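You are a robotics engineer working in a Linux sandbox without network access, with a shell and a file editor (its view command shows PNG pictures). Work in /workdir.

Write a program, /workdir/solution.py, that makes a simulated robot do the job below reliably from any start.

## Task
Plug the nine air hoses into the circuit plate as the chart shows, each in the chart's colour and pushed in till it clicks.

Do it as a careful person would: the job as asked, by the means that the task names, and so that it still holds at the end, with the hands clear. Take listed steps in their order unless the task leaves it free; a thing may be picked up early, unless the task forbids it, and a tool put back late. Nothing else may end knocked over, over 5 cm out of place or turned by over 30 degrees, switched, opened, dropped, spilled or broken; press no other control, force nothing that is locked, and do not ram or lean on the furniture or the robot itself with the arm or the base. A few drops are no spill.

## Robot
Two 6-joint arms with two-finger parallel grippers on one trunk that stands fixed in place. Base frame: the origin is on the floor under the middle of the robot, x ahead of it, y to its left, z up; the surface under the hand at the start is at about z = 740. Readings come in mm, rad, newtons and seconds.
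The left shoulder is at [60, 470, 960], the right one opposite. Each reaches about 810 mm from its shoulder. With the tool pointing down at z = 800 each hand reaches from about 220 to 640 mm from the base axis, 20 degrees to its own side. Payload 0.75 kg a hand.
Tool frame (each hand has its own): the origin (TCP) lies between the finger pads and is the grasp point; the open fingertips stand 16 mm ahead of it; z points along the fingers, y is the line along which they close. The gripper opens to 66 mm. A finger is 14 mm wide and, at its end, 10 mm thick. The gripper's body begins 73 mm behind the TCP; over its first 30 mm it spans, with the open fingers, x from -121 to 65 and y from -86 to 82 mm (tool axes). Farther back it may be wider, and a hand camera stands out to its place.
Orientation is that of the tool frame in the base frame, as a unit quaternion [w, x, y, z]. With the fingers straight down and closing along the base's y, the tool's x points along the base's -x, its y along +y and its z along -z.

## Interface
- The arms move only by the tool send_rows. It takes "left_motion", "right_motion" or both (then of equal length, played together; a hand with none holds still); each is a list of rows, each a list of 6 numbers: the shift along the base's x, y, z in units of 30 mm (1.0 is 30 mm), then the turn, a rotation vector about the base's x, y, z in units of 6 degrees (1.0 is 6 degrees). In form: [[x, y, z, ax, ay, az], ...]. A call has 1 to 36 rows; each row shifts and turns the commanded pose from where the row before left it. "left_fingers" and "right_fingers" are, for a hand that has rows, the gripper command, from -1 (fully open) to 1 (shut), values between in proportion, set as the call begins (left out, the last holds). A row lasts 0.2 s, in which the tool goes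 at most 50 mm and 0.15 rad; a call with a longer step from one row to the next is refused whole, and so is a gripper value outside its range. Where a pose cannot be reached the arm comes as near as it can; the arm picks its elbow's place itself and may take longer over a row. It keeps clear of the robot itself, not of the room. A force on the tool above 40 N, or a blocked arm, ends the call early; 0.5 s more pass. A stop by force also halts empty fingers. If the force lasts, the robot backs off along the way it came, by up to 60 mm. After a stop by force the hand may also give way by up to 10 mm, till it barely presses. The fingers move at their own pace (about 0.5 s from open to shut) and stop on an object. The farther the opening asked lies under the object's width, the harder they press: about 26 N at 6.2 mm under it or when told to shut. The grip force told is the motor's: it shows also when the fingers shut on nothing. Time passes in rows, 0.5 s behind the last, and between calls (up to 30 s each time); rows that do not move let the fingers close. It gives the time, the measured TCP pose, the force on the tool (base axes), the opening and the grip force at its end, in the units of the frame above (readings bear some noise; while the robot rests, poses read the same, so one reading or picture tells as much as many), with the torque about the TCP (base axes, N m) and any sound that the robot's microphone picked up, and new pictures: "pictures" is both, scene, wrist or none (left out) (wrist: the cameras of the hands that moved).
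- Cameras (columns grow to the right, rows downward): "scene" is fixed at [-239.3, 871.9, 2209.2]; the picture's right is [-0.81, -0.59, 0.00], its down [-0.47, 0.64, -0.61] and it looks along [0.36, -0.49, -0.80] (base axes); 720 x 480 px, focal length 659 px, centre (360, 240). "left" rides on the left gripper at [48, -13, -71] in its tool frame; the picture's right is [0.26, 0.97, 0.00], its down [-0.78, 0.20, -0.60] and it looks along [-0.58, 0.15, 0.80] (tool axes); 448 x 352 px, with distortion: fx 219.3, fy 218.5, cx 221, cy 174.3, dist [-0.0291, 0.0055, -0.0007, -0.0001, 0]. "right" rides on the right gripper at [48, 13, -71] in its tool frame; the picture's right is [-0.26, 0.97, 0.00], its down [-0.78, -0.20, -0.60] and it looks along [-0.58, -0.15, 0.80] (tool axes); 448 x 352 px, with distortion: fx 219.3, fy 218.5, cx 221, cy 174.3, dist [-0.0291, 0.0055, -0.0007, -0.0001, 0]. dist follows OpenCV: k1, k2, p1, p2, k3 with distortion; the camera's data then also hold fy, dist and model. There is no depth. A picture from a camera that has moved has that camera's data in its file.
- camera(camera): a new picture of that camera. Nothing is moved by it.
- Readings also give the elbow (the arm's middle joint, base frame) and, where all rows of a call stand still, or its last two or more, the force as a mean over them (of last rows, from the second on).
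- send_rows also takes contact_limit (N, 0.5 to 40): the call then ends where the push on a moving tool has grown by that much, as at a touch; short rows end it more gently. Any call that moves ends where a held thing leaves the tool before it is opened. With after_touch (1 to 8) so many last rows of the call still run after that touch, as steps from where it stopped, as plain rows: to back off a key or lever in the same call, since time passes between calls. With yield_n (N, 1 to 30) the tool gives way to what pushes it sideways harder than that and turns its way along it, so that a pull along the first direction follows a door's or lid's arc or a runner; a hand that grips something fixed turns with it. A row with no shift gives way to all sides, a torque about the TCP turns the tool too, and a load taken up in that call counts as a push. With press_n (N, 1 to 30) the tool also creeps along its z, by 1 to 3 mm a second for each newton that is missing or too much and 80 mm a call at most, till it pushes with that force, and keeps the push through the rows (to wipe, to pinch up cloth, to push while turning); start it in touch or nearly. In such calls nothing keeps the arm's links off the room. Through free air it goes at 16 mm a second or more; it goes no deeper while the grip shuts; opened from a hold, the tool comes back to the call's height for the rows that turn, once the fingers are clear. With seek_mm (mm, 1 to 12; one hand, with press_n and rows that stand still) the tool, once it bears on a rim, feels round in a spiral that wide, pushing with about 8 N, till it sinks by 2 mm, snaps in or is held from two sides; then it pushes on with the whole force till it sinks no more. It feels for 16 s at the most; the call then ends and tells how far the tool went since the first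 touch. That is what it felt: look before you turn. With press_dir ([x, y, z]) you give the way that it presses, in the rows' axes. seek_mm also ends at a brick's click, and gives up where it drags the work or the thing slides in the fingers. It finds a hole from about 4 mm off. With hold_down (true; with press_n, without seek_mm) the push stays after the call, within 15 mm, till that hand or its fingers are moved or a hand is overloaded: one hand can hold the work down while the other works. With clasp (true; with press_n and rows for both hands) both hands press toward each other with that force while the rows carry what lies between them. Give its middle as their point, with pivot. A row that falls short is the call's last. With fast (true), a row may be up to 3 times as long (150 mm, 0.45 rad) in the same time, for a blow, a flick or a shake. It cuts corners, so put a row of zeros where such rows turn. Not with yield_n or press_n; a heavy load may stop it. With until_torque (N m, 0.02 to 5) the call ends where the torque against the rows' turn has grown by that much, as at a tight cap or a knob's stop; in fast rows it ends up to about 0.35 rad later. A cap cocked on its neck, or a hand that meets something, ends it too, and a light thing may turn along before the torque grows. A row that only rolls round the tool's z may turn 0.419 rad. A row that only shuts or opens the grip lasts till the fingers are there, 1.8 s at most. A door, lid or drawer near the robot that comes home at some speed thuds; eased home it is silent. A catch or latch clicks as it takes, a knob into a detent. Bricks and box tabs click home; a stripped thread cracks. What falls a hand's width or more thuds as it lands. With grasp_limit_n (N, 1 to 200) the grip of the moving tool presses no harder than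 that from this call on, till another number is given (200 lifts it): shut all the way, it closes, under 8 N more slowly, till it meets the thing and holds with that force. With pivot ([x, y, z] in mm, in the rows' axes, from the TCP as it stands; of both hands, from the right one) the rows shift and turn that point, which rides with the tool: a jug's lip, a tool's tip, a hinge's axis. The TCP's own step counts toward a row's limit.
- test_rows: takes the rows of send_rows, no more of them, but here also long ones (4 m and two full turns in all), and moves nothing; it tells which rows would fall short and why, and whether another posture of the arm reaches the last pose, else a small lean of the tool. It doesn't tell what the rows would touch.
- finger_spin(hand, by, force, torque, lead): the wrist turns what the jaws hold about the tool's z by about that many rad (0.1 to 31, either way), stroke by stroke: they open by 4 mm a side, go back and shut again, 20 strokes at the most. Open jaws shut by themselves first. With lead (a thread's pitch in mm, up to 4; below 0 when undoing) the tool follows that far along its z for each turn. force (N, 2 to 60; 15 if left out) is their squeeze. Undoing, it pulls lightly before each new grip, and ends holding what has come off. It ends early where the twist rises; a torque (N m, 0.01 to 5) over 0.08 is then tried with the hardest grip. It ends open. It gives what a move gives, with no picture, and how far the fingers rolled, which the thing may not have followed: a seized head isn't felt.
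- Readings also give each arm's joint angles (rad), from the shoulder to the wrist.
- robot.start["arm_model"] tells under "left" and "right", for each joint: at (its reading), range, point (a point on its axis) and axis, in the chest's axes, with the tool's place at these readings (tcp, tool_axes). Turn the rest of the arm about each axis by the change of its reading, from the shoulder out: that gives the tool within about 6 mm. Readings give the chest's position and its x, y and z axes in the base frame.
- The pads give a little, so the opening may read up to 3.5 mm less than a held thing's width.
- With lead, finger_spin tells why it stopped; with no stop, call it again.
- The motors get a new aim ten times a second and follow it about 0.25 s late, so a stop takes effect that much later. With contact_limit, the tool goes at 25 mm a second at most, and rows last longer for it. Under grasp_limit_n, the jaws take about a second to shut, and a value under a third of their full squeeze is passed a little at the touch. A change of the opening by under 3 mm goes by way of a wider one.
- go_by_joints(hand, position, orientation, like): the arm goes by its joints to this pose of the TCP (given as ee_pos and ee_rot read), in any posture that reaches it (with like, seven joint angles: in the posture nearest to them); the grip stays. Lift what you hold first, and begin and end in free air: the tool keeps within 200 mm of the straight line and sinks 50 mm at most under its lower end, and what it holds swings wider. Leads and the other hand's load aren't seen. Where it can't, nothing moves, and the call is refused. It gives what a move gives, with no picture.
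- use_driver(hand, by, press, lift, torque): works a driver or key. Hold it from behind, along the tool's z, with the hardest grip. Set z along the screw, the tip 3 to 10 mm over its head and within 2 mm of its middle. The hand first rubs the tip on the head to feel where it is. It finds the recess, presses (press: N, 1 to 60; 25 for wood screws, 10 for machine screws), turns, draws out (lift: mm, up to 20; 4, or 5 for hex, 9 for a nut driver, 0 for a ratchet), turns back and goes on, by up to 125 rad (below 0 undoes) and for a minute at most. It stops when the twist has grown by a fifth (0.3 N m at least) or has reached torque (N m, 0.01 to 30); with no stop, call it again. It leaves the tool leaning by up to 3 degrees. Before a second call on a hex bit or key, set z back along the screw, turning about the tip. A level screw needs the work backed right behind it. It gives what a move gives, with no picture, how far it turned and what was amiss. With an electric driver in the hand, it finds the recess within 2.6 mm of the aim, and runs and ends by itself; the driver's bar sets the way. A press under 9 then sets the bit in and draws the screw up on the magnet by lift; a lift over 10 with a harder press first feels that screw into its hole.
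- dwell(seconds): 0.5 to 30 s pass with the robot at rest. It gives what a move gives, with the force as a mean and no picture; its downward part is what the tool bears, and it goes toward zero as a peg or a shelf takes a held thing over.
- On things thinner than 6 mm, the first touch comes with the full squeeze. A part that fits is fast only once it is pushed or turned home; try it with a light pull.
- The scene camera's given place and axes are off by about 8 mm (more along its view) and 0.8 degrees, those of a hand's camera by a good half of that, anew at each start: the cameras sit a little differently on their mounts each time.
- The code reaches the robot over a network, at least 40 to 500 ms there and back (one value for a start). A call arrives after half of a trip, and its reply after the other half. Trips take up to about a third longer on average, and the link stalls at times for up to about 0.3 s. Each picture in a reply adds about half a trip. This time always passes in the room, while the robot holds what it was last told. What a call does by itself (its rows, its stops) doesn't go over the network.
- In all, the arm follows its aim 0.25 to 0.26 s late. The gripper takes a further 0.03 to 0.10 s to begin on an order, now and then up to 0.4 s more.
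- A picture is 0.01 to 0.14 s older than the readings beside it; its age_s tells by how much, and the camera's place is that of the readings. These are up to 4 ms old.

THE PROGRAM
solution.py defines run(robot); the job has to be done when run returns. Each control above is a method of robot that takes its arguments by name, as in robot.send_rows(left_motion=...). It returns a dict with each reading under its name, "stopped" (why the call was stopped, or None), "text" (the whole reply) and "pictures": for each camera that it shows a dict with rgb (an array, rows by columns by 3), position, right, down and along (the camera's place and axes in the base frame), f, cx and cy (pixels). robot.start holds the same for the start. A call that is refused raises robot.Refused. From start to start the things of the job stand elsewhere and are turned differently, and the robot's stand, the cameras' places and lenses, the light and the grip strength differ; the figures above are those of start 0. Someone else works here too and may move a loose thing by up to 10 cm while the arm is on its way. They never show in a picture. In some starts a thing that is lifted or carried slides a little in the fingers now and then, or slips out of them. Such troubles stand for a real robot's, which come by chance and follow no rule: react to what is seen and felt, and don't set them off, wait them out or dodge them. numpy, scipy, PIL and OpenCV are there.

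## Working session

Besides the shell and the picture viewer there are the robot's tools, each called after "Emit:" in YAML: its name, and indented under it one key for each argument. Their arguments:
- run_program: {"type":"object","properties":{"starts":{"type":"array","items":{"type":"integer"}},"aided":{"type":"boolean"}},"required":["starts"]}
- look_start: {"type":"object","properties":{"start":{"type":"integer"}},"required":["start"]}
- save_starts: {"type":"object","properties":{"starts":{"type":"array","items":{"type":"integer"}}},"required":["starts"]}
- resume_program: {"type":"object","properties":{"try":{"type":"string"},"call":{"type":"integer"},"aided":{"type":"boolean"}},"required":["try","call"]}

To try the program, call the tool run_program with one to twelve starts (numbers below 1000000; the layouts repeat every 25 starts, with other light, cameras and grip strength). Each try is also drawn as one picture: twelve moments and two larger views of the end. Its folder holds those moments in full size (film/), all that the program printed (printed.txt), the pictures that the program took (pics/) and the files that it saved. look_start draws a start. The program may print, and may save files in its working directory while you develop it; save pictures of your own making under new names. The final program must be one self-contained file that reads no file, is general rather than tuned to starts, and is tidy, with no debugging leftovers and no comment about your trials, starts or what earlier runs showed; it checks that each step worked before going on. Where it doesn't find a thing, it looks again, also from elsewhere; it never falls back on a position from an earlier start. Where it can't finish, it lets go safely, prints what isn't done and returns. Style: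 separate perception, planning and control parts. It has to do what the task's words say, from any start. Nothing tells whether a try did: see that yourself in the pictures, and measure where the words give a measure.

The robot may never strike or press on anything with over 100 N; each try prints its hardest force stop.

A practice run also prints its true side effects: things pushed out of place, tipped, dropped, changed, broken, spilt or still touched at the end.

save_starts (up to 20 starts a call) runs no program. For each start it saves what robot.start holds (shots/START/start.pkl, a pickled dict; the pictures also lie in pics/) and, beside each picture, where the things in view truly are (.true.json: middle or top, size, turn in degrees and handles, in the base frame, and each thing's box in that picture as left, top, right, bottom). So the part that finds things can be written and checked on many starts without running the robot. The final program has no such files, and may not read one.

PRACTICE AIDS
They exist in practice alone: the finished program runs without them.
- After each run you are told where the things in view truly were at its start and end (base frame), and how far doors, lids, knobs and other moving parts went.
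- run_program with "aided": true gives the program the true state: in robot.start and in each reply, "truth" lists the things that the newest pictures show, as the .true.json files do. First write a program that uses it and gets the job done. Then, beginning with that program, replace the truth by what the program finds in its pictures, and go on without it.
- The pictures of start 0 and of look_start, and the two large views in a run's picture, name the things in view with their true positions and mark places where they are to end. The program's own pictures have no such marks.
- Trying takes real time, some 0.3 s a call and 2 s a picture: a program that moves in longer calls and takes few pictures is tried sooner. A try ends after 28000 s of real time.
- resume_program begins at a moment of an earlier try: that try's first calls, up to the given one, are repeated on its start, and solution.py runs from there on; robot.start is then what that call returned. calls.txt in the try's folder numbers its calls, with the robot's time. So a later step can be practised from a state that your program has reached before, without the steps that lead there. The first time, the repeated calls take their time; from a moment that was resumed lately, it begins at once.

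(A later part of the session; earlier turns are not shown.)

```bash
cd /workdir; sed -n 361,700p src/d_plan.py
```

```text
def on_table(scene, picture, plug):
    """Whether a plug that seems to lie at the table's level is on the table and not on the plate."""
    return (on_bench(scene, plug.centre) and not over_plate(scene, plug.centre)
            and not any(looks_like(picture, plug, other) for other in scene.seated_plugs()))


def viewing_pose(place, R, distance):
    """The tool's pose that has a place in the camera's view between the open fingers."""
    return Pose(place - R @ (CAMERA_SEAT + distance * np.array([-0.34, 0, 0.94])), R)


def viewing_postures(hand, place, distance):
    """Postures in which the camera has a free view of a place, as much from above as the arm allows."""
    for tilt in np.radians([-20, 0, 15, 30, 45]):
        pose = viewing_pose(place, leaning(heading(place - SHOULDER[hand]) * max(tilt, 0) / 0.8, tilt), distance)
        if any(q[2] > 0.6 for q in postures(hand, pose)):
            break
    return postures_near(hand, pose)


def plan_view(scene, place, hands, poses):
    """The easiest view of a place on the plate for one of `hands`, past the other hand: cost and (hand, posture)."""
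    options = []
    for hand, tilt, distance in itertools.product(hands, (0, 0.25, 0.5, 0.75), (270, 310)):
        for azimuth in azimuths(hand, -30, 120, 30):
            pose, other = viewing_pose(place, leaning(azimuth, tilt), distance), OTHER[hand]
            cost = 0.05 * distance + 4 * abs(tilt - 0.25) + scene.crowding(hand, pose, FULL_OPENING)
            if other not in hands:
                cost += (clash({hand: pose, other: poses[other]}, {hand: FULL_OPENING, other: HOLDING})
                         + 5 * entanglement(other, poses[other], HOLDING, np.linspace(pose.to_world(CAMERA_SEAT), place, 20)))
            options += [(cost + strain(q), (hand, q)) for q in postures(hand, pose)]
    return cheapest(options)


def plan_pick(scene, plugs, neighbours):
    """The easiest of some lying plugs to pick: cost and (plug, hand, grip, posture)."""
    options = []
    for plug, hand, angle in itertools.product(plugs, HANDS, (GRIP_ANGLE, GRIP_ANGLE + 0.09, np.pi / 2)):
        grip = table_grip(angle)
        pose = pose_around(Plug(plug.centre, plug.axis * [1, 1, 0]), grip, heading(-plug.axis))
        points = np.array([other.point(s) for other in neighbours if other is not plug for s in (-15, 0, 15)])
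        hemmed = shortfall(gaps_to_hand(hand, pose, PICK_OPENING, points), 11).sum() if len(points) else 0
        cost = (scene.crowding(hand, pose, PICK_OPENING) + hemmed + 80 * (angle - GRIP_ANGLE)
                + 30 * (1 - plug.quality) + 150 * plug.doubtful + 2 * abs(heading(-plug.axis)))
        options += [(cost + strain(q, True) + 300 * shortfall(q[2], 0.9), (plug, hand, grip, q)) for q in postures(hand, pose)]
    return cheapest(options)


def plan_pinch(scene, stretches):
    """The easiest way to pinch a lying hose at one of its stretches: cost and (hand, posture)."""
    options = []
    for stretch, hand, tilt in itertools.product(stretches, HANDS, (-0.6, -0.3, 0, 0.3, 0.6)):
        for either in (stretch, stretch.reversed()):
            pose = pose_around(either, table_grip(np.pi / 2 + tilt), heading(-either.axis))
            options += [(strain(q, True) + 5 * abs(tilt) + scene.crowding(hand, pose, PINCH_OPENING), (hand, q))
                        for q in postures(hand, pose)]
    return cheapest(options)


def plan_retrieval(scene, plug, reaching):
    """The easiest way to take a plug, however it lies, by its barrel or its neck: cost and (plug, hand, grip, posture).

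    `reaching` is each hand's cost of getting the plug to its port; a hand that takes the neck leaves that to the other.
    """
    def further(option):
        _, hand, _, q = option
        return sum(scene.crowding(hand, stand_off(forward(hand, q), (back, 0)), PICK_OPENING) for back in (0, 30))

    options = []
    for hand, angle, azimuth in itertools.product(HANDS, GRIP_ANGLE + np.arange(4) * 0.3, np.radians(range(0, 360, 15))):
        for grip, cost in ((table_grip(angle), reaching[hand]), (neck_grip(angle), reaching[OTHER[hand]] + 10)):
            pose = pose_around(plug, grip, azimuth)
            if pose.R[2, 2] < -0.4:
                options += [(cost + 25 * (angle - GRIP_ANGLE) + 30 * (1 - plug.quality) + 60 * plug.doubtful
                             + strain(q, True), (plug, hand, grip, q)) for q in postures(hand, pose)]
    return cheapest(options, further)


def hanging_pose(length, grip, place, azimuth):
    """The pose of a hand that holds one end of a hose so that the other end's plug hangs near `place`."""
    R = leaning(azimuth, grip_angle(grip) - np.radians(38))
    return Pose(place - HANG_AHEAD * about_z(azimuth)[:, 0] + (length - 28) * UP, R)


def lifted_posture(hand, q, length):
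    """The posture, turned from q as little as will do, in which a hand has lifted a picked hose clear of everything."""
    pose, options = forward(hand, q), []
    place = np.r_[pose.p[:2], HANDOVER_Z + length - 28]
    for tilt, inward, roll in itertools.product((0.3, 0.6, 0.9), range(0, 200, 20), (-0.5, 0, 0.5)):
        fingers = leaning(heading(place - SHOULDER[hand]), tilt)[:, 2]
        turn = rotation(unit(np.cross(pose.R[:, 2], fingers)) * angle_between(pose.R[:, 2], fingers))
        lifted = Pose(place - inward * unit(fingers * [1, 1, 0]), turn @ pose.R @ about_z(roll))
        options += [(norm(other - q) + 0.01 * inward + 3 * tilt + 100 * shortfall(other[2], 0.85), other)
                    for other in postures(hand, lifted, 0.1)]
    return chosen(cheapest(options), 'lift the hose')


def hose_load(scene, colour, grips, anchors):
    """The cost of the hose in hand as a function of the hands' poses and openings."""
    def load(poses, openings):
        ends = [seated_plug(scene.port(name)) for name in anchors] + [AIR_GRIP.carried(poses[hand]) for hand in grips]
        cost = sum(scene.obstruction(grip.carried(poses[hand])) for hand, grip in grips.items())
        if len(ends) == 1:
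            hanging = Plug(np.r_[ends[0].point(-HANG_AHEAD)[:2], ends[0].centre[2] - length + 28], -UP)
            cost += scene.obstruction(hanging)
            hose = np.linspace(ends[0].point(-HANG_AHEAD), hanging.centre, 12)
        else:
            cost += tautness(length, ends)
            hose = hose_room(ends, length)
        return cost + sum(3 * entanglement(hand, poses[hand], openings[hand] if hand in grips else FULL_OPENING, hose)
                          for hand in HANDS if len(ends) == 2 or hand not in grips)

    length = free_length(colour, *grips.values()) if grips else 0
    return load if grips else lambda poses, openings: 0.0


def way_back(scene, hand, pose, opening):
    """The poses by which an empty hand draws back along its fingers; it rises first if there is no room behind it."""
    def at(back, rise):
        return pose.shifted(rise * UP - back * pose.R[:, 2])

    def cost(stages):
        marks = np.vstack([np.linspace(a, b, 2 + 2 // len(stages))[1:] for a, b in zip([(0, 0)] + stages, stages)])
        return 0.2 * stages[-1][1] + 2 * np.mean([scene.crowding(hand, at(*mark), opening) for mark in marks])

    options = [(60, 0)], [(25, 20), (60, 20)], [(15, 40), (60, 40)], [(0, 50), (60, 60)]
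    return [at(*stage) for stage in min(options, key=cost)]


def neck_target(plug, neck):
    """The plug to aim a grip by the neck at: one that would hang nearly straight from the neck's place."""
    axis = unit(plug.axis - UP)
    return Plug(neck + NECK * axis, axis)


def stand_off(pose, stage):
    fingers = pose.R[:, 2]
    return pose.shifted(-stage[0] * fingers - stage[1] * unit(fingers * [1, 1, 0]))


class Handover:
    """The holder's posture that lets a plug hang at `place`, and the way the other hand comes for it."""

    def __init__(self, holder, holding, place, grip, azimuth, taking):
        self.holder, self.taker = holder, OTHER[holder]
        self.holding, self.place, self.grip, self.azimuth, self.taking = holding, place, grip, azimuth, taking

    def suits(self, pose):
        """Whether the taker reaches a pose about as easily as the planned one."""
        q = nearest_posture(self.taker, pose, self.taking)
        return q is not None and strain(q, True) < strain(self.taking, True) + 4

    def clash(self):
        held, taking = forward(self.holder, self.holding), forward(self.taker, self.taking)
        return sum(0.5 * clash({self.holder: held, self.taker: stand_off(taking, stage)},
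                               {self.holder: HOLDING, self.taker: FULL_OPENING}) for stage in STAND_OFFS)


def handovers(scene, holder, hold, place, grip, hose=()):
    """The handovers at one place with their costs; hold(place, azimuth) is the holder's pose, `hose` the hose's room."""
    taker, holds, takes = OTHER[holder], [], []
    for azimuth in azimuths(holder, 25, 100, 15):
        pose = hold(place, azimuth)
        holds += [(strain(q) + 2 * scene.crowding(holder, pose, HOLDING) + 3 * entanglement(holder, pose, HOLDING, hose),
                   azimuth, q) for q in postures(holder, pose)]
    for azimuth in azimuths(taker, 25, 115, 15) if holds else []:
        poses = [stand_off(pose_around(Plug(place, -UP), grip, azimuth), stage) for stage in STAND_OFFS]
        for q in postures(taker, poses[-1]):
            waiting = nearest_posture(taker, poses[0], q)
            if waiting is not None:
                cost = sum(scene.crowding(taker, pose, FULL_OPENING) + entanglement(taker, pose, FULL_OPENING, hose)
                           for pose in poses) / 2
                takes.append((cost + strain(waiting) + 2 * strain(q, True) + 40 * shortfall(abs(q[4]), 0.5)
                              + 20 * shortfall(q[2], 1.0), azimuth, q))
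    cost = scene.obstruction(Plug(place, -UP))
    return [(cost + a + b + 10 * shortfall(abs(azimuth - holding_azimuth), 2.4),
             Handover(holder, holding, place, grip, azimuth, taking))
            for a, holding_azimuth, holding in holds for b, azimuth, taking in takes]


def plan_handover(scene, colour, holder, held, grip, site):
    """Where, near `site`, to let a hose hang so that the other hand can take its free end with `grip`."""
    def hold(place, azimuth):
        return hanging_pose(free_length(colour, held), held, place, azimuth)

    places = [np.array([scene.plate.p[0] + x, y, HANDOVER_Z]) for x in (-20, 20, 60) for y in range(-200, 201, 40)]
    return cheapest([(cost + 0.02 * norm((place - site)[:2]), option) for place in places
                     for cost, option in handovers(scene, holder, hold, place, grip)], Handover.clash)


def plan_anchored_handover(scene, colour, holder, held, name):
    """Where to hold a hose whose other end is in the port `name`, to pass from its neck to its plug or back."""
    def hold(place, azimuth):
        return pose_around(Plug(place, -UP), held, azimuth)

    def ends(place):
        return [seated, Plug(place + (NECK - 6) * UP, -UP)]

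    seated, length = seated_plug(scene.port(name)), free_length(colour, NECK_GRIP)
    grip = AIR_GRIP if by_the_neck(held) else NECK_GRIP
    places = [(tautness(length, ends(place)) + 0.002 * shortfall(place[2] - seated.centre[2], 110), place)
              for place in places_round(seated.centre, (50, 75, 100), range(35, 140, 20))]
    return cheapest([(base + cost, option) for base, place in places if base + scene.obstruction(Plug(place, -UP)) < 30
                     for cost, option in handovers(scene, holder, hold, place, grip, hose_room(ends(place), length))],
                    Handover.clash)


class Way:
    """One hand's way down to a port with its plug, and back without it."""

    def __init__(self, scene, hand, name, grip, azimuth, seated):
        self.hand, self.name, self.grip, self.azimuth, self.seated = hand, name, grip, azimuth, seated
        self.port = scene.port(name)
        pose = forward(hand, seated)
        self.inward = [pose.shifted(rise * UP) for rise in (0, 45, 90)]
        self.outward = [pose.shifted(-back * pose.R[:, 2] + rise * UP)
                        for back, rise in ((0, 0), (30, 0), (60, 0), (60, 45), (60, 90))]

    def over(self, height):
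        """The posture that has the hand a height over where the plug is seated."""
        return shifted_posture(self.hand, self.seated, height * UP)

    def crowding(self, scene, after):
        """The cost of this way; `after` is the scene once the plug is in."""
        pushing = forward(self.hand, self.seated + deflection(self.hand, self.seated, -15 * UP))
        return (np.dot([scene.crowding(self.hand, pose, HOLDING) for pose in self.inward], [1, 0.5, 0.3])
                + 0.5 * shortfall(platform_gap(self.hand, pushing, HOLDING), 10)
                + 2 * entanglement(self.hand, self.inward[0], HOLDING, after.hose(self.name))
                + 0.6 * sum((scene if index < 2 else after).crowding(self.hand, pose, RELEASE_OPENING)
                            for index, pose in enumerate(self.outward)))

    def clash(self, other):
        """The cost of the other hand being at a pose meanwhile."""
        openings = {self.hand: RELEASE_OPENING, OTHER[self.hand]: HOLDING}
        return sum(clash({self.hand: pose, OTHER[self.hand]: other}, openings)
                   for pose in (self.inward[1], self.outward[0], self.outward[3]))


def ways_to(scene, hand, name, grip):
    """A hand's ways to a port as (cost, way), the cheapest first."""
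    ways, after = [], scene.with_ports(name)
    for azimuth in azimuths(hand, -20, 130, 7.5):
        pose = pose_around(seated_plug(scene.port(name)), grip, azimuth)
        q = min(postures(hand, pose), key=strain, default=None)
        if q is not None:
            way = Way(scene, hand, name, grip, azimuth, q)
            ways.append((strain(q, True) + strain(way.over(25), True) + way.crowding(scene, after), way))
    return sorted(ways, key=lambda pair: pair[0])


def reaching_costs(scene, name):
    """For each hand, how much harder it is for it to reach a port than for the better one."""
    costs = {hand: min(cheapest(ways_to(scene, hand, name, AIR_GRIP))[0], 1e4) for hand in HANDS}
    return {hand: cost - min(costs.values()) for hand, cost in costs.items()}


def plan_first_plug(scene, colour, hand, ports, grips):
    """A hand's way to the first of two ports: cost and (way, the posture in which the other hand holds the hose)."""
    other, seated = OTHER[hand], seated_plug(scene.port(ports[0]))
    length, ways = free_length(colour, grips[other]), ways_to(scene, hand, ports[0], grips[hand])[:6]
    stand_in = AIR_GRIP if by_the_neck(grips[other]) else grips[other]

    def crowding(pose, hose):
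        return 3 * entanglement(other, pose, HOLDING, hose) + sum(
            weight * scene.crowding(other, pose.shifted(rise * UP), HOLDING)
            + scene.obstruction(grips[other].carried(pose.shifted(rise * UP))) for weight, rise in ((2, 0), (1, 50)))

    options = []
    for place in places_round(seated.centre, (60, 90, 120), range(55, 180, 25)) if ways else []:
        ends = [seated, Plug(place, -UP)]
        cost = (tautness(length, ends) + 0.002 * shortfall(100, slack(length, ends))
                + 0.02 * norm((place - scene.port(ports[1]))[:2]))
        if cost < 30:
            hose = hose_room(ends, length)
            poses = [pose_around(ends[1], stand_in, azimuth) for azimuth in azimuths(other, 10, 110, 20)]
            waits = [(cost + strain(q) + crowding(pose, hose), q) for pose in poses for q in postures(other, pose)]
            for way_cost, way in ways if waits else []:
                way_cost += 2 * entanglement(hand, way.inward[0], HOLDING, hose)
                options += [(way_cost + wait_cost, (way, q)) for wait_cost, q in waits]
    return cheapest(options, lambda option: option[0].clash(forward(other, option[1])))


def plan_roles(scene, colour, ports):
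    """Which hand plugs in where: cost and the two (hand, port) in order. One hand may have to do both."""
    options = []
    for names, hands in itertools.product(itertools.permutations(ports), itertools.product(HANDS, repeat=2)):
        costs = [cheapest(ways_to(before, hand, name, AIR_GRIP))[0]
                 for before, hand, name in zip((scene, scene.with_ports(names[0])), hands, names)]
        options.append((sum(costs) + 8 * (hands[0] == hands[1]), (names, hands, costs[0])))

    def further(option):
        names, (hand, last), counted = option
        grips = {hand: AIR_GRIP, OTHER[hand]: NECK_GRIP if hand == last else AIR_GRIP}
        cost = plan_first_plug(scene, colour, hand, names, grips)[0] - counted
        if hand == last:
            cost += plan_anchored_handover(scene.with_ports(names[0]), colour, OTHER[hand], NECK_GRIP, names[0])[0]
        return cost

    cost, best = cheapest(options, further)
    return cost, best and list(zip(best[1], best[0]))


class HoleSearch:
    """Where a port's hole probably is, from where the camera puts it, given where the pin has met the rim."""

    STEP = 0.5

    def __init__(self, azimuth):
        marks = np.arange(-6, 6.1, self.STEP)
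        ahead, aside = np.meshgrid(marks, marks)
        self.offsets = np.stack([ahead, aside, 0 * ahead], -1) @ about_z(azimuth).T
        spread = ((ahead + 0.7) / 1.3) ** 2 + (aside / 0.8) ** 2
        self.belief = np.exp(-spread / 2) + 0.03 * np.exp(-spread / 12)

    def best(self):
        chance = ndimage.gaussian_filter(self.belief, 1.0 / self.STEP)
        return self.offsets[np.unravel_index(chance.argmax(), chance.shape)]

    def missed(self, landing):
        distance = np.linalg.norm((self.offsets - landing)[..., :2], axis=-1)
        self.belief *= 1 - 0.95 / (1 + np.exp((distance - 1.8) / 0.3))
```

```bash
cd /workdir; cat src/e_control.py
```

```text
# =============================================================================
# Control: moving the arms and taking pictures
# =============================================================================

ROW_UNITS = np.array([30.0] * 3 + [np.radians(6.0)] * 3)
ROWS_PER_CALL = 36


def finger_command(opening):
    return float(np.clip(1 - 2 * opening / FULL_OPENING, -1, 1))


def fell_short(reply):
    return any('out of reach' in key for key in reply)


class Play:
    """Predicts where the soft joints of an arm come to rest, relative to their command."""

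    def __init__(self, hand):
        self.hand = hand
        self.learnt = np.zeros((2, 6))      # for falling and for rising joints

    def lag(self, q, direction):
        """Reading minus command; `direction` runs from -1 (falling) to 1 (rising) for each joint."""
        elbow, wrist, tool = arm_frames(self.hand, q)
        outward = unit(np.r_[(wrist - SHOULDER[self.hand])[:2], 0])
        lever = 0.6 * wrist + 0.4 * tool.p
        sag = np.array([0, 3.7e-5 * (lever - SHOULDER[self.hand]) @ outward,
                        2.7e-5 * (lever - elbow) @ outward, 0, 0, 0])
        friction = np.array([0.003, 0.004, 0.004, 0.003, 0.003, 0.002]) + 0.55 * np.abs(sag)
        rising = (direction + 1) / 2
        return sag - direction * friction + (1 - rising) * self.learnt[0] + rising * self.learnt[1]

    def observe(self, q, direction, lag):
        surprise = np.clip(lag - self.lag(q, direction), -0.01, 0.01)
        self.learnt += 0.35 * surprise * np.array([direction <= -1, direction >= 1])


class Rig:
    """The robot, moved and read in true poses."""

    def __init__(self, robot):
        self.robot = robot
        self.readings = dict(robot.start)
        self.calibration = Calibration()
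        self.play = {hand: Play(hand) for hand in HANDS}
        self.command = {hand: self.read_pose(hand) for hand in HANDS}
        self.adrift = set(HANDS)        # hands whose commanded pose is only estimated
        self.openings = {hand: FULL_OPENING for hand in HANDS}
        self.sounds = ''

    # ---- readings ----

    def take_in(self, reply):
        self.readings.update(reply)
        self.sounds += ' ' + str(reply.get('heard', ''))
        return reply

    def heard(self, sound):
        """Whether a sound has been heard since this was last asked."""
        before, self.sounds = self.sounds, self.sounds.replace(sound, '')
        return before != self.sounds

    def joints(self, hand):
        return joint_angles(self.readings, hand)

    def posture(self, hand):
        return self.joints(hand) + self.calibration.joint_errors(hand)

    def read_pose(self, hand):
        return Pose(self.readings[hand + '_ee_pos'], from_quaternion(self.readings[hand + '_ee_rot']))

    def pose(self, hand):
        return self.calibration.correction(hand, self.joints(hand)) @ self.read_pose(hand)

    def width(self, hand):
        return float(self.readings[hand + '_width'])

    def force(self, hand):
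        return np.array(self.readings[hand + '_ft_force'], float)

    def look(self, hand):
        data = self.take_in(self.robot.camera(camera=hand))['pictures'][hand]
        picture = Picture(hand, data, self.joints(hand))
        picture.pose = self.calibration.camera_pose(picture)
        return picture

    # ---- motion ----

    def send(self, commands, openings=None):
        """Play equally long lists of commanded poses, one list for each hand that takes part."""
        chains = {hand: [self.command[hand]] for hand in commands}
        for poses in zip(*commands.values()):
            steps = [chain[-1].step_to(pose) for chain, pose in zip(chains.values(), poses)]
            parts = 1 + int(max(max(norm(step[:3]) / 48, norm(step[3:]) / 0.145) for step in steps))
            for chain, step in zip(chains.values(), steps):
                chain += [chain[-1].moved(step * (k + 1) / parts) for k in range(parts)]
        fingers = {hand + '_fingers': finger_command(opening) for hand, opening in (openings or {}).items()}
        self.openings.update(openings or {})
        while True:
            rows = {hand + '_motion': [(a.step_to(b) / ROW_UNITS).tolist() for a, b in zip(chain[:ROWS_PER_CALL], chain[1:])]
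                    for hand, chain in chains.items()}
            reply = self.take_in(self.robot.send_rows(pictures='none', **rows, **fingers))
            chains = {hand: chain[ROWS_PER_CALL:] or chain[-1:] for hand, chain in chains.items()}
            self.command.update({hand: chain[0] for hand, chain in chains.items()})
            if reply['stopped'] or fell_short(reply):
                self.command.update({hand: self.command_for(hand, self.joints(hand), np.zeros(6)) for hand in chains})
                self.adrift.update(chains)
                return reply
            if max(map(len, chains.values())) == 1:
                return reply

    def command_for(self, hand, q, direction):
        """The pose to command for the joints, arriving in `direction`, to come to rest at the readings q."""
        return forward(hand, q - self.play[hand].lag(q, direction))

    def go_by_joints(self, hand, posture):
        """Go to a true posture by an absolute command, after which the commanded pose is known."""
        q = posture - self.calibration.joint_errors(hand)
        pose = self.command_for(hand, q, np.clip((q - self.joints(hand)) / 0.004, -1, 1))
        try:
            reply = self.take_in(self.robot.go_by_joints(
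                hand=hand, position=pose.p.tolist(), orientation=to_quaternion(pose.R), like=np.insert(q, 2, 0).tolist()))
        except self.robot.Refused:
            return False
        if reply['stopped']:
            self.command[hand] = self.command_for(hand, self.joints(hand), np.zeros(6))
            self.adrift.add(hand)
        else:
            self.command[hand] = pose
            self.adrift.discard(hand)
        return not reply['stopped']

    def fingers(self, hand, opening):
        self.send({hand: [self.command[hand]] * 3}, {hand: opening})

    def wait(self, seconds):
        self.take_in(self.robot.dwell(seconds=seconds))

    def progress(self, paths):
        """The share of their paths that the hands have come."""
        poses, scale = {hand: self.pose(hand) for hand in paths}, [1] * 3 + [100] * 3
        return min(np.linspace(0, 1, 51), key=lambda share: sum(
            norm(poses[hand].step_to(forward(hand, along(path, share))) * scale) for hand, path in paths.items()))

    def follow(self, paths, speed, openings=None):
        """Move along paths, each a list of true postures, at up to `speed` mm/s. Returns what went wrong, or None.

        Where rows fall short, mostly at a straight wrist, the arms go on by their joints for a stretch.
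        """
        for _ in range(4):
            reply = self.stream(paths, speed, openings)
            if reply['stopped'] or not fell_short(reply):
                return reply['stopped']
            shares = np.minimum(self.progress(paths) + np.arange(0.04, 0.3, 0.02), 1)
            bent = [share for share in shares if all(abs(along(path, share)[4]) > 0.2 for path in paths.values())]
            paths = stretches(paths, (bent or shares[-1:])[0], 1)
            if not all(self.go_by_joints(hand, path[0]) for hand, path in paths.items()):
                break
        return 'the way is out of reach'

    def stream(self, paths, speed, openings):
        """Send paths as rows that start and stop gently and allow for the joints' play."""
        grid = np.linspace(0, 1, 41)
        effort = np.zeros(len(grid) - 1)
        for hand, path in paths.items():
            qs = np.array([along(path, s) for s in grid])
            poses = [forward(hand, q) for q in qs]
            steps = np.array([a.step_to(b) for a, b in zip(poses, poses[1:])])
            effort = np.max([effort, np.linalg.norm(steps[:, :3], axis=1) / (0.2 * speed),
                             np.linalg.norm(steps[:, 3:], axis=1) / 0.11,
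                             np.abs(np.diff(qs, axis=0)).max(1) / 0.2], axis=0)
        done = np.r_[0, np.cumsum(effort + 1e-6)]
        pace = np.minimum(1, np.minimum(*(np.arange(1, int(done[-1]) + 5)[::d] for d in (1, -1))) / 4)
        marks = np.interp(np.cumsum(pace) / pace.sum() * done[-1], done, grid)
        commands, directions = {}, {}
        for hand, path in paths.items():
            errors = self.calibration.joint_errors(hand)
            qs = np.array([along(path, s) for s in np.r_[0, marks]]) - errors
            direction, commands[hand] = np.zeros(6), []
            slack = self.command_for(hand, qs[0], direction).step_to(self.command[hand])
            for before, q, share in zip(qs, qs[1:], np.linspace(1, 0, len(qs))[1:]):
                direction = np.clip(direction + (q - before) / 0.004, -1, 1)
                commands[hand].append(self.command_for(hand, q, direction).moved(slack * share ** 4))
            directions[hand] = direction
        reply = self.send(commands, openings)
        for hand in set(paths) - self.adrift:
            self.play[hand].observe(self.joints(hand), directions[hand], self.joints(hand) - self.commanded_joints(hand))
        return reply

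    def joint_step(self, hand, step):
        """The joints' changes for a small step of the tool (shift and turn), and the direction of each."""
        weights = np.array([1.0] * 3 + [90.0] * 3)
        J = arm_jacobian(hand, self.joints(hand)) * weights[:, None]
        ease = np.diag([10.0, 10.0, 10.0, 25.0, 15.0, 15.0]) ** 2
        change = np.linalg.solve(J.T @ J + ease, J.T @ (step * weights))
        moving = np.abs(change) * np.linalg.norm(J, axis=0) > 0.35
        return change * moving, np.sign(change) * moving

    def nudge(self, hand, step):
        """Make a small step, allowing for the joints' play."""
        q, play = self.joints(hand), self.play[hand]
        change, direction = self.joint_step(hand, step)
        commanded = self.commanded_joints(hand)
        slack = np.clip((q - commanded - play.lag(q, direction)) * direction, 0, None)
        commanded += change + 0.85 * direction * slack
        stride = self.command[hand].step_to(forward(hand, commanded))
        rows = 2 + int(max(norm(stride[:3]) / 8, norm(stride[3:]) / 0.06))
        reply = self.send({hand: [self.command[hand].moved(stride * (k + 1) / rows) for k in range(rows)]})
        if hand not in self.adrift:
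            moved = (self.joints(hand) - q) * direction > 0.0015
            play.observe(q, direction * moved, self.joints(hand) - commanded)
        return reply

    def exert(self, hand, shift, forces):
        """Command a small shift and, on top of it, what the soft joints need to exert one force after the other."""
        q = self.joints(hand)
        change, direction = self.joint_step(hand, np.r_[shift, 0, 0, 0])
        unloaded = q + change - self.play[hand].lag(q, direction)
        poses = [self.command[hand]]
        for force in forces:
            stride = poses[-1].step_to(forward(hand, unloaded + deflection(hand, q, force)))
            rows = 2 + int(max(norm(stride[:3]) / 8, norm(stride[3:]) / 0.06))
            poses += [poses[-1].moved(stride * (k + 1) / rows) for k in range(rows)]
        return self.send({hand: poses[1:]})

    def commanded_joints(self, hand):
        q = self.joints(hand)
        J = arm_jacobian(hand, q) * np.array([1.0] * 3 + [200.0] * 3)[:, None]
        for _ in range(3):
            gap = forward(hand, q).step_to(self.command[hand]) * ([1.0] * 3 + [200.0] * 3)
            q = q + np.linalg.solve(J.T @ J + 25 * np.eye(6), J.T @ gap)
        return q

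    def settle(self, hand, goal, tolerance=1.0, tries=5):
        """Nudge the tool till it is within `tolerance` mm of `goal`; returns the distance left."""
        for _ in range(tries):
            step = self.pose(hand).step_to(goal)
            if norm(step[:3]) < tolerance and norm(step[3:]) < 0.03:
                break
            if self.nudge(hand, step)['stopped'] or -self.force(hand) @ unit(step[:3]) > 22:
                break
        return norm(goal.p - self.pose(hand).p)
```

```bash
cd /workdir; sed -n 1,350p src/f_job.py
```

```text
# =============================================================================
# Control: the skills
# =============================================================================

# Views of the plate for the left hand (mirrored for the right): place from the plate's origin, azimuth and tilt.
PLATE_VIEWS = [((-30, 90, 108), -20, 0), ((-10, 60, 98), -55, 10), ((0, 60, 68), -80, 45),
               ((-30, 30, 68), -15, 45), ((20, 150, 108), -95, 10)]
# Where to look for hoses on the table, from the plate's origin, for the left hand (mirrored for the right).
TABLE_VIEWS = [(-30, 345), (150, 345), (-60, 460), (130, 460), (-80, 250), (260, 330),
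               (60, 260), (40, 420), (250, 480), (-110, 370)]


class Skills:
    """What the two hands can do with a hose. Every skill checks its result and raises Trouble if it fails."""

    def __init__(self, rig):
        self.rig = rig
        self.seated = set()                             # ports that have their plug
        self.unchecked = set()                          # those of them that have to be looked at
        self.grips = {hand: None for hand in HANDS}     # the plug that a hand holds, in its tool frame
        self.colour, self.ports = None, ()              # of the hose in hand
        self.setbacks = []
        self.dropped_at = None                          # where the hose in hand has left the fingers
        self.sighted = {}                               # for each colour, where plugs of it were last seen
        self.random = np.random.default_rng(0)

    @property
    def scene(self):
        return Scene(self.rig.calibration.plate(), self.seated, self.setbacks)

    def begin(self, colour, ports):
        self.colour, self.ports, self.setbacks, self.dropped_at = colour, ports, [], None

    def setback(self, hand, message):
        """Remember the pose at which a step has failed, and return the Trouble to raise."""
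        self.setbacks.append((hand, self.rig.pose(hand)))
        return Trouble(message)

    @contextmanager
    def planned(self, postures):
        """Should the enclosed step fail, its hands' planned postures count as setbacks too."""
        try:
            yield
        except Trouble:
            self.setbacks += [(hand, forward(hand, q)) for hand, q in postures.items()]
            raise

    def holders(self):
        """The hands that hold the hose, going by their openings."""
        for hand, grip in self.grips.items():
            if grip and self.rig.width(hand) < 1.2:
                self.grips[hand], self.dropped_at = None, self.rig.pose(hand).p
            elif grip and self.rig.width(hand) < 5 and not by_the_neck(grip):
                self.grips[hand] = NECK_GRIP
        return [hand for hand in HANDS if self.grips[hand]]

    def require_hold(self, *hands):
        if not set(hands) <= set(self.holders()):
            raise Trouble('the hose has slipped out of the fingers')

    def require_no_slip(self):
        """Every hand that has shut its fingers has to hold the hose still."""
        self.require_hold(*(hand for hand in HANDS if self.rig.openings[hand] == 0))

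    def anchors(self):
        """The ports in which the hose in hand is seated."""
        return [name for name in self.ports if name in self.seated]

    def rivals(self):
        """For each other unfinished hose of the colour in hand, the ports in which it is seated."""
        return [self.seated.intersection(ports) for colour, *ports in CHART
                if colour == self.colour and tuple(ports) != self.ports and not self.seated.issuperset(ports)]

    def doubted(self):
        """The ports that have to be looked at; a plug that is pulled out of any of them pops."""
        if self.rig.heard('pop'):
            self.unchecked = set(self.seated)
        return self.unchecked

    # ---- moving about ----

    def move(self, paths, speed, openings=None):
        """Follow paths; hands that meet something go back the way they came."""
        mishap = self.rig.follow(paths, speed, openings)
        if mishap:
            troubles = [self.setback(hand, f'a move has failed: {mishap}') for hand in paths]
            if 'left the tool' not in mishap:
                self.rig.follow(stretches(paths, self.rig.progress(paths), 0), 60.0)
            raise troubles[0]

    def travel(self, goals, speed=160.0, openings=None):
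        """Take hands to one of their goal postures, clear of the scene and without stretching the hose."""
        rig, scene, grips = self.rig, self.scene, {hand: self.grips[hand] for hand in self.holders()}
        widths = {hand: HOLDING if hand in grips else max(rig.openings[hand], (openings or {}).get(hand, 0))
                  for hand in HANDS}
        paths = route(scene, {hand: rig.posture(hand) for hand in HANDS}, goals, widths,
                      hose_load(scene, self.colour, grips, self.anchors()))
        self.move(paths, min(speed, 120.0) if set(grips) & set(goals) else speed, openings)
        for hand in rig.adrift & set(goals):
            rig.go_by_joints(hand, paths[hand][-1])

    def glide(self, goals, speed=80.0):
        """Take hands to poses along straight lines."""
        self.move({hand: straight_path(hand, self.rig.posture(hand), goal) for hand, goal in goals.items()}, speed)

    def rest(self, *hands):
        self.travel({hand: rest_postures(self.scene, hand) for hand in hands}, 200.0)

    def withdraw(self, hand):
        """Draw the empty fingers back and go out of the way."""
        for goal in way_back(self.scene, hand, self.rig.pose(hand), self.rig.openings[hand]):
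            self.glide({hand: goal})
        self.rest(hand)

    def regroup(self):
        """After a failed step, take empty hands out of the way and raise the others off the plate."""
        rig = self.rig
        rig.wait(1.0)
        holders = self.holders()
        for hand in HANDS:
            away = norm(rig.pose(hand).p - forward(hand, rest_postures(self.scene, hand)[0]).p) > 30
            if hand not in holders and (away or rig.openings[hand] == 0):
                rig.fingers(hand, max(rig.openings[hand], RELEASE_OPENING))
                self.withdraw(hand)
        rise = TABLE_Z + PORT_HEIGHT + 70 - min((rig.pose(hand).p[2] for hand in holders), default=np.inf)
        if rise > 5:
            self.glide({hand: rig.pose(hand).shifted(rise * UP) for hand in holders}, 60.0)
        for hand in holders:
            self.inspect_grip(hand)

    # ---- looking ----

    def survey(self, hand):
        """Find the plate and calibrate an arm on its ports."""
        calibration, good = self.rig.calibration, 0
        for count, (place, azimuth, tilt) in enumerate(PLATE_VIEWS * 4):
            offset = np.multiply(place, [1, SIDE[hand], 1]) + (count >= 5) * self.random.uniform([-60, -60, 0], 60)
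            pose = Pose(calibration.plate().p + offset, leaning(np.radians(azimuth) * SIDE[hand], np.radians(tilt)))
            self.travel({hand: postures_near(hand, pose)}, 200.0)
            picture = self.rig.look(hand)
            good += calibration.search(picture) if good < 2 else len(calibration.learn(picture, 8)) >= 3
            if good == len(PLATE_VIEWS):
                calibration.refit()
                return self.rest(hand)
        raise Trouble(f'the {hand} camera does not find the plate')

    def look_down(self, place, distance):
        """A picture of a place on the table, by the hand on that side."""
        hand = 'left' if place[1] > self.scene.plate.p[1] else 'right'
        if norm((self.rig.pose(OTHER[hand]).p - place)[:2]) < 300:
            self.rest(OTHER[hand])
        distance += 80 * over_plate(self.scene, place, 25)
        self.travel({hand: viewing_postures(hand, np.r_[place[:2], TABLE_Z], distance)}, 200.0, {hand: FULL_OPENING})
        return self.rig.look(hand)

    def find_hose(self):
        """Look over the table, first where the colour was last seen, for plugs: those seen, and the easiest pick."""
        scene, lead, length = self.scene, self.sighted.get(self.colour), HOSE_LENGTH[self.colour]
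        views = [np.r_[scene.plate.p[:2] + [x, y * side], TABLE_Z] for x, y in TABLE_VIEWS for side in (-1, 1)]
        if lead is not None:
            views = [lead] + sorted(views, key=lambda view: norm(view - lead))
        anchors = [scene.port(name) for ports in self.rivals() for name in ports]
        seen, options, visited = [], [], []
        while views and len(visited) < 30 and cheapest(options)[0] >= 15 * min(len(options), 8):
            view = views.pop(0)
            if not on_bench(scene, view) or any(norm(view - other) < 50 for other in visited):
                continue
            visited.append(view)
            picture = self.look_down(view, 235)
            plugs = {colour: [plug for plug in lying_plugs(picture, colour) if on_table(scene, picture, plug)]
                     for colour in TINTS}
            for colour in plugs:
                places = [plug.centre for plug in plugs[colour] if not plug.doubtful]
                if places:
                    self.sighted[colour] = np.mean(places, axis=0)
            free = [plug for plug in plugs[self.colour] if all(norm(plug.tail - anchor) > length for anchor in anchors)]
            seen += free
            options.append(plan_pick(scene, free, sum(plugs.values(), [])))
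            views = [np.r_[plug.point(along)[:2], TABLE_Z] for plug in free for along in (0, -length - 40)] + views
        return seen, cheapest(options)

    def find_pinch(self, plug):
        """Look along the hose of a lying plug for the easiest place to pinch it."""
        picture = self.look_down(plug.point(-0.5 * HOSE_LENGTH[self.colour]), 280)
        self.rest(picture.hand)
        return plan_pinch(self.scene.in_detail(), hose_stretches(picture, self.colour, plug))

    def find_loose(self, centre, reaching):
        """Look round a place for a plug of the hose in hand, however it lies, that is in no port."""
        rig, scene, options = self.rig, self.scene.in_detail(), []
        for count, place in enumerate([centre] + places_round(centre, [110], [0])[::2], 1):
            hand = 'left' if place[1] > 0 else 'right'
            self.travel({hand: viewing_postures(hand, place, 260)}, 200.0, {hand: FULL_OPENING})
            pictures = [rig.look(hand)]
            self.travel({hand: [shifted_posture(hand, rig.posture(hand), 70 * SIDE[hand] * rig.pose(hand).R[:, 1])]})
            pictures.append(rig.look(hand))
            self.rest(hand)
            for plug in loose_plugs(pictures, self.colour, scene.seated_plugs()):
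                distance, height = norm(plug.centre - centre), plug.centre[2] - TABLE_Z
                foreign = self.anchors() and (height < 13 and self.rivals() or distance > HOSE_LENGTH[self.colour] + 45)
                note('loose', P(plug), plug.doubtful, foreign)
                if on_bench(scene, plug.centre) and not foreign:
                    cost, option = plan_retrieval(scene, plug, reaching)
                    note('cost', cost)
                    options.append((cost + 0.1 * distance + 40 * (height < 22), option))
            if cheapest(options)[0] < 25 + 15 * count:
                break
        return chosen(cheapest([option for option in options if option[0] < 250]), f'take the loose {self.colour} hose')

    def check_ports(self, names):
        """Look at doubted ports with a free hand; one that is seen to be empty counts as not done."""
        rig, free = self.rig, [hand for hand in HANDS if hand not in self.holders()]
        for name in sorted(names, key=PORT_NAMES.index) * 3:
            scene, poses = self.scene, {hand: rig.pose(hand) for hand in HANDS}
            view = name in self.doubted() and plan_view(scene, scene.port(name), free, poses)[1]
            if not view:
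                continue
            hand, q = view
            self.travel({hand: [q]}, 200.0, {hand: FULL_OPENING})
            picture = rig.look(hand)
            self.setbacks.append((hand, rig.pose(hand)))
            self.rest(hand)
            for port in list(self.unchecked):
                empty = find_port(picture, scene.port(port), 3) is not None
                if empty != shows_barrel(picture, PORT_COLOURS[port], seated_plug(scene.port(port))):
                    note('checked', port, not empty)
                    self.unchecked.remove(port)
                    if empty:
                        self.seated.remove(port)
        note('unchecked', self.unchecked)
        self.unchecked -= set(names)

    def review(self):
        """Look at every port that counts as done."""
        self.unchecked = set(self.seated)
        self.check_ports(set(self.seated))

    def sight_lying(self, hand, expected):
        """A closer look at a plug that has been seen on the table."""
        plugs = lying_plugs(self.rig.look(hand), self.colour)
        distance, plug = cheapest([(norm(plug.centre - expected.centre), plug) for plug in plugs])
        if distance < 20 and plug.doubtful and plug.axis @ expected.axis < 0:
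            plug = plug.reversed()
        if distance > 20 or plug.axis @ expected.axis < 0.8:
            raise Trouble('the plug is not where it was')
        return plug

    def sight_hanging(self, hand, expected):
        """The free plug of the hose that the other hand holds, and the picture of it; it may still be swinging."""
        tolerance = min(28 + 4 * len(self.setbacks), 70) if self.anchors() else 70
        for _ in range(3):
            self.require_hold(OTHER[hand])
            picture = self.rig.look(hand)
            plug = hanging_plug(picture, self.colour, expected, tolerance, self.scene.seated_plugs())
            note('hanging', plug and P(plug))
            if plug:
                return plug, picture
            self.rig.wait(1.5)
        raise self.setback(hand, 'the hanging plug is not in view')

    def sight_offered(self, hand, expected, grip):
        """The plug that the other hand offers, and the plug at which to aim `grip` to take it."""
        if self.anchors() and by_the_neck(grip):
            plug, pictures = expected, [self.rig.look(either) for either in HANDS]
        else:
            plug, *pictures = self.sight_hanging(hand, expected)
        if by_the_neck(grip):
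            note('neck', neck_place(pictures, self.colour, plug, NECK) - plug.point(-NECK))
        return plug, neck_target(plug, neck_place(pictures, self.colour, plug, NECK)) if by_the_neck(grip) else plug

    def inspect_grip(self, hand, picture=None):
        """Measure anew how the plug sits in the fingers."""
        if not by_the_neck(self.grips[hand]):
            picture = picture or self.rig.look(hand)
            self.grips[hand] = held_plug(picture, self.colour, self.rig.pose(hand), self.grips[hand])
        return self.grips[hand]

    # ---- taking hold and letting go ----

    def close(self, hand, plug):
        """Shut the fingers on a plug or on its hose's neck."""
        grip = plug.carried(self.rig.pose(hand).inverse())
        self.rig.fingers(hand, 0)
        narrowest, widest = (1.2, 10) if by_the_neck(grip) else (9.5, 16)
        if not narrowest < self.rig.width(hand) < widest:
            raise self.setback(hand, 'the fingers have missed the plug')
        self.grips[hand] = grip
        self.inspect_grip(hand)

    def lower(self, hand, goal, height):
        """Bring the fingers down to a height over their goal, unless they meet something."""
        rig = self.rig
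        if not postures(hand, goal):
            raise Trouble('the hose lies out of reach')
        if rig.pose(hand).p[2] > goal.p[2] + height + 20:
            self.glide({hand: goal.shifted(height * UP)}, 60.0)
        else:
            rig.settle(hand, goal.shifted(height * UP), 1.5, 2)
        if rig.force(hand)[2] > 12 and rig.pose(hand).p[2] > goal.p[2] + height + 3:
            raise Trouble('something is in the way of the fingers')

    def pick(self, plug, hand, grip, q):
        """Pick a hose off the table by one end and lift it till it hangs."""
        rig = self.rig
        if rig.pose(OTHER[hand]).p[2] < 1000:
            self.rest(OTHER[hand])
        with self.planned({hand: q}):
            self.travel({hand: [shifted_posture(hand, q, 50 * UP)]}, openings={hand: PICK_OPENING})
            for height in (14, 5):
                plug = self.sight_lying(hand, plug)
                goal = pose_around(plug, grip, heading(-plug.axis))
                self.lower(hand, goal, height)
            rig.settle(hand, goal, 1.2, 2)
            self.close(hand, plug)
        self.glide({hand: goal.shifted(70 * UP - 25 * plug.axis)})
        self.lift(hand)

    def lift(self, hand):
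        self.travel({hand: [lifted_posture(hand, self.rig.posture(hand), HOSE_LENGTH[self.colour])]})
        self.require_hold(hand)

    def pull_clear(self, hand, q):
        """Pinch a hose whose plugs cannot be picked where they lie, and drag it towards the open table."""
        rig, plate, goal = self.rig, self.scene.plate, forward(hand, q)
        with self.planned({hand: q}):
            self.travel({hand: [shifted_posture(hand, q, 60 * UP)]}, openings={hand: PINCH_OPENING})
            self.lower(hand, goal, 25)
            self.lower(hand, goal, 10)
            rig.settle(hand, goal, 1.2, 3)
            rig.fingers(hand, 0)
            if rig.width(hand) < 1.2:
                raise Trouble('the fingers have missed the hose')
        shift = 80 * unit((plate.to_world([40, 400 * np.sign(goal.p[1] - plate.p[1]), 0]) - goal.p) * [0.5, 1, 0])
        self.glide({hand: goal.shifted(shift + 12 * UP)}, 50.0)
        self.let_go(hand)

    def retrieve(self, centre, reaching):
        """Take hold again of a hose that has come to rest near a place on the plate."""
        rig = self.rig
        plug, hand, grip, q = self.find_loose(centre, reaching)
        note('retrieve', P(plug), hand, P(grip), q)
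        azimuth = heading(forward(hand, q).R[:, 1]) - np.pi / 2
        with self.planned({hand: q}):
            self.travel({hand: [posture_near(hand, stand_off(forward(hand, q), (70, 0)), q)]}, openings={hand: PICK_OPENING})
            for back in (30, 8):
                self.glide({hand: stand_off(pose_around(plug, grip, azimuth), (back, 0))}, 10.0 + back)
                plug = fit_plug([rig.look(hand)], self.colour, plug, near_prior(plug, 2.5, 0.06), 10)
                note('refit', P(plug))
```

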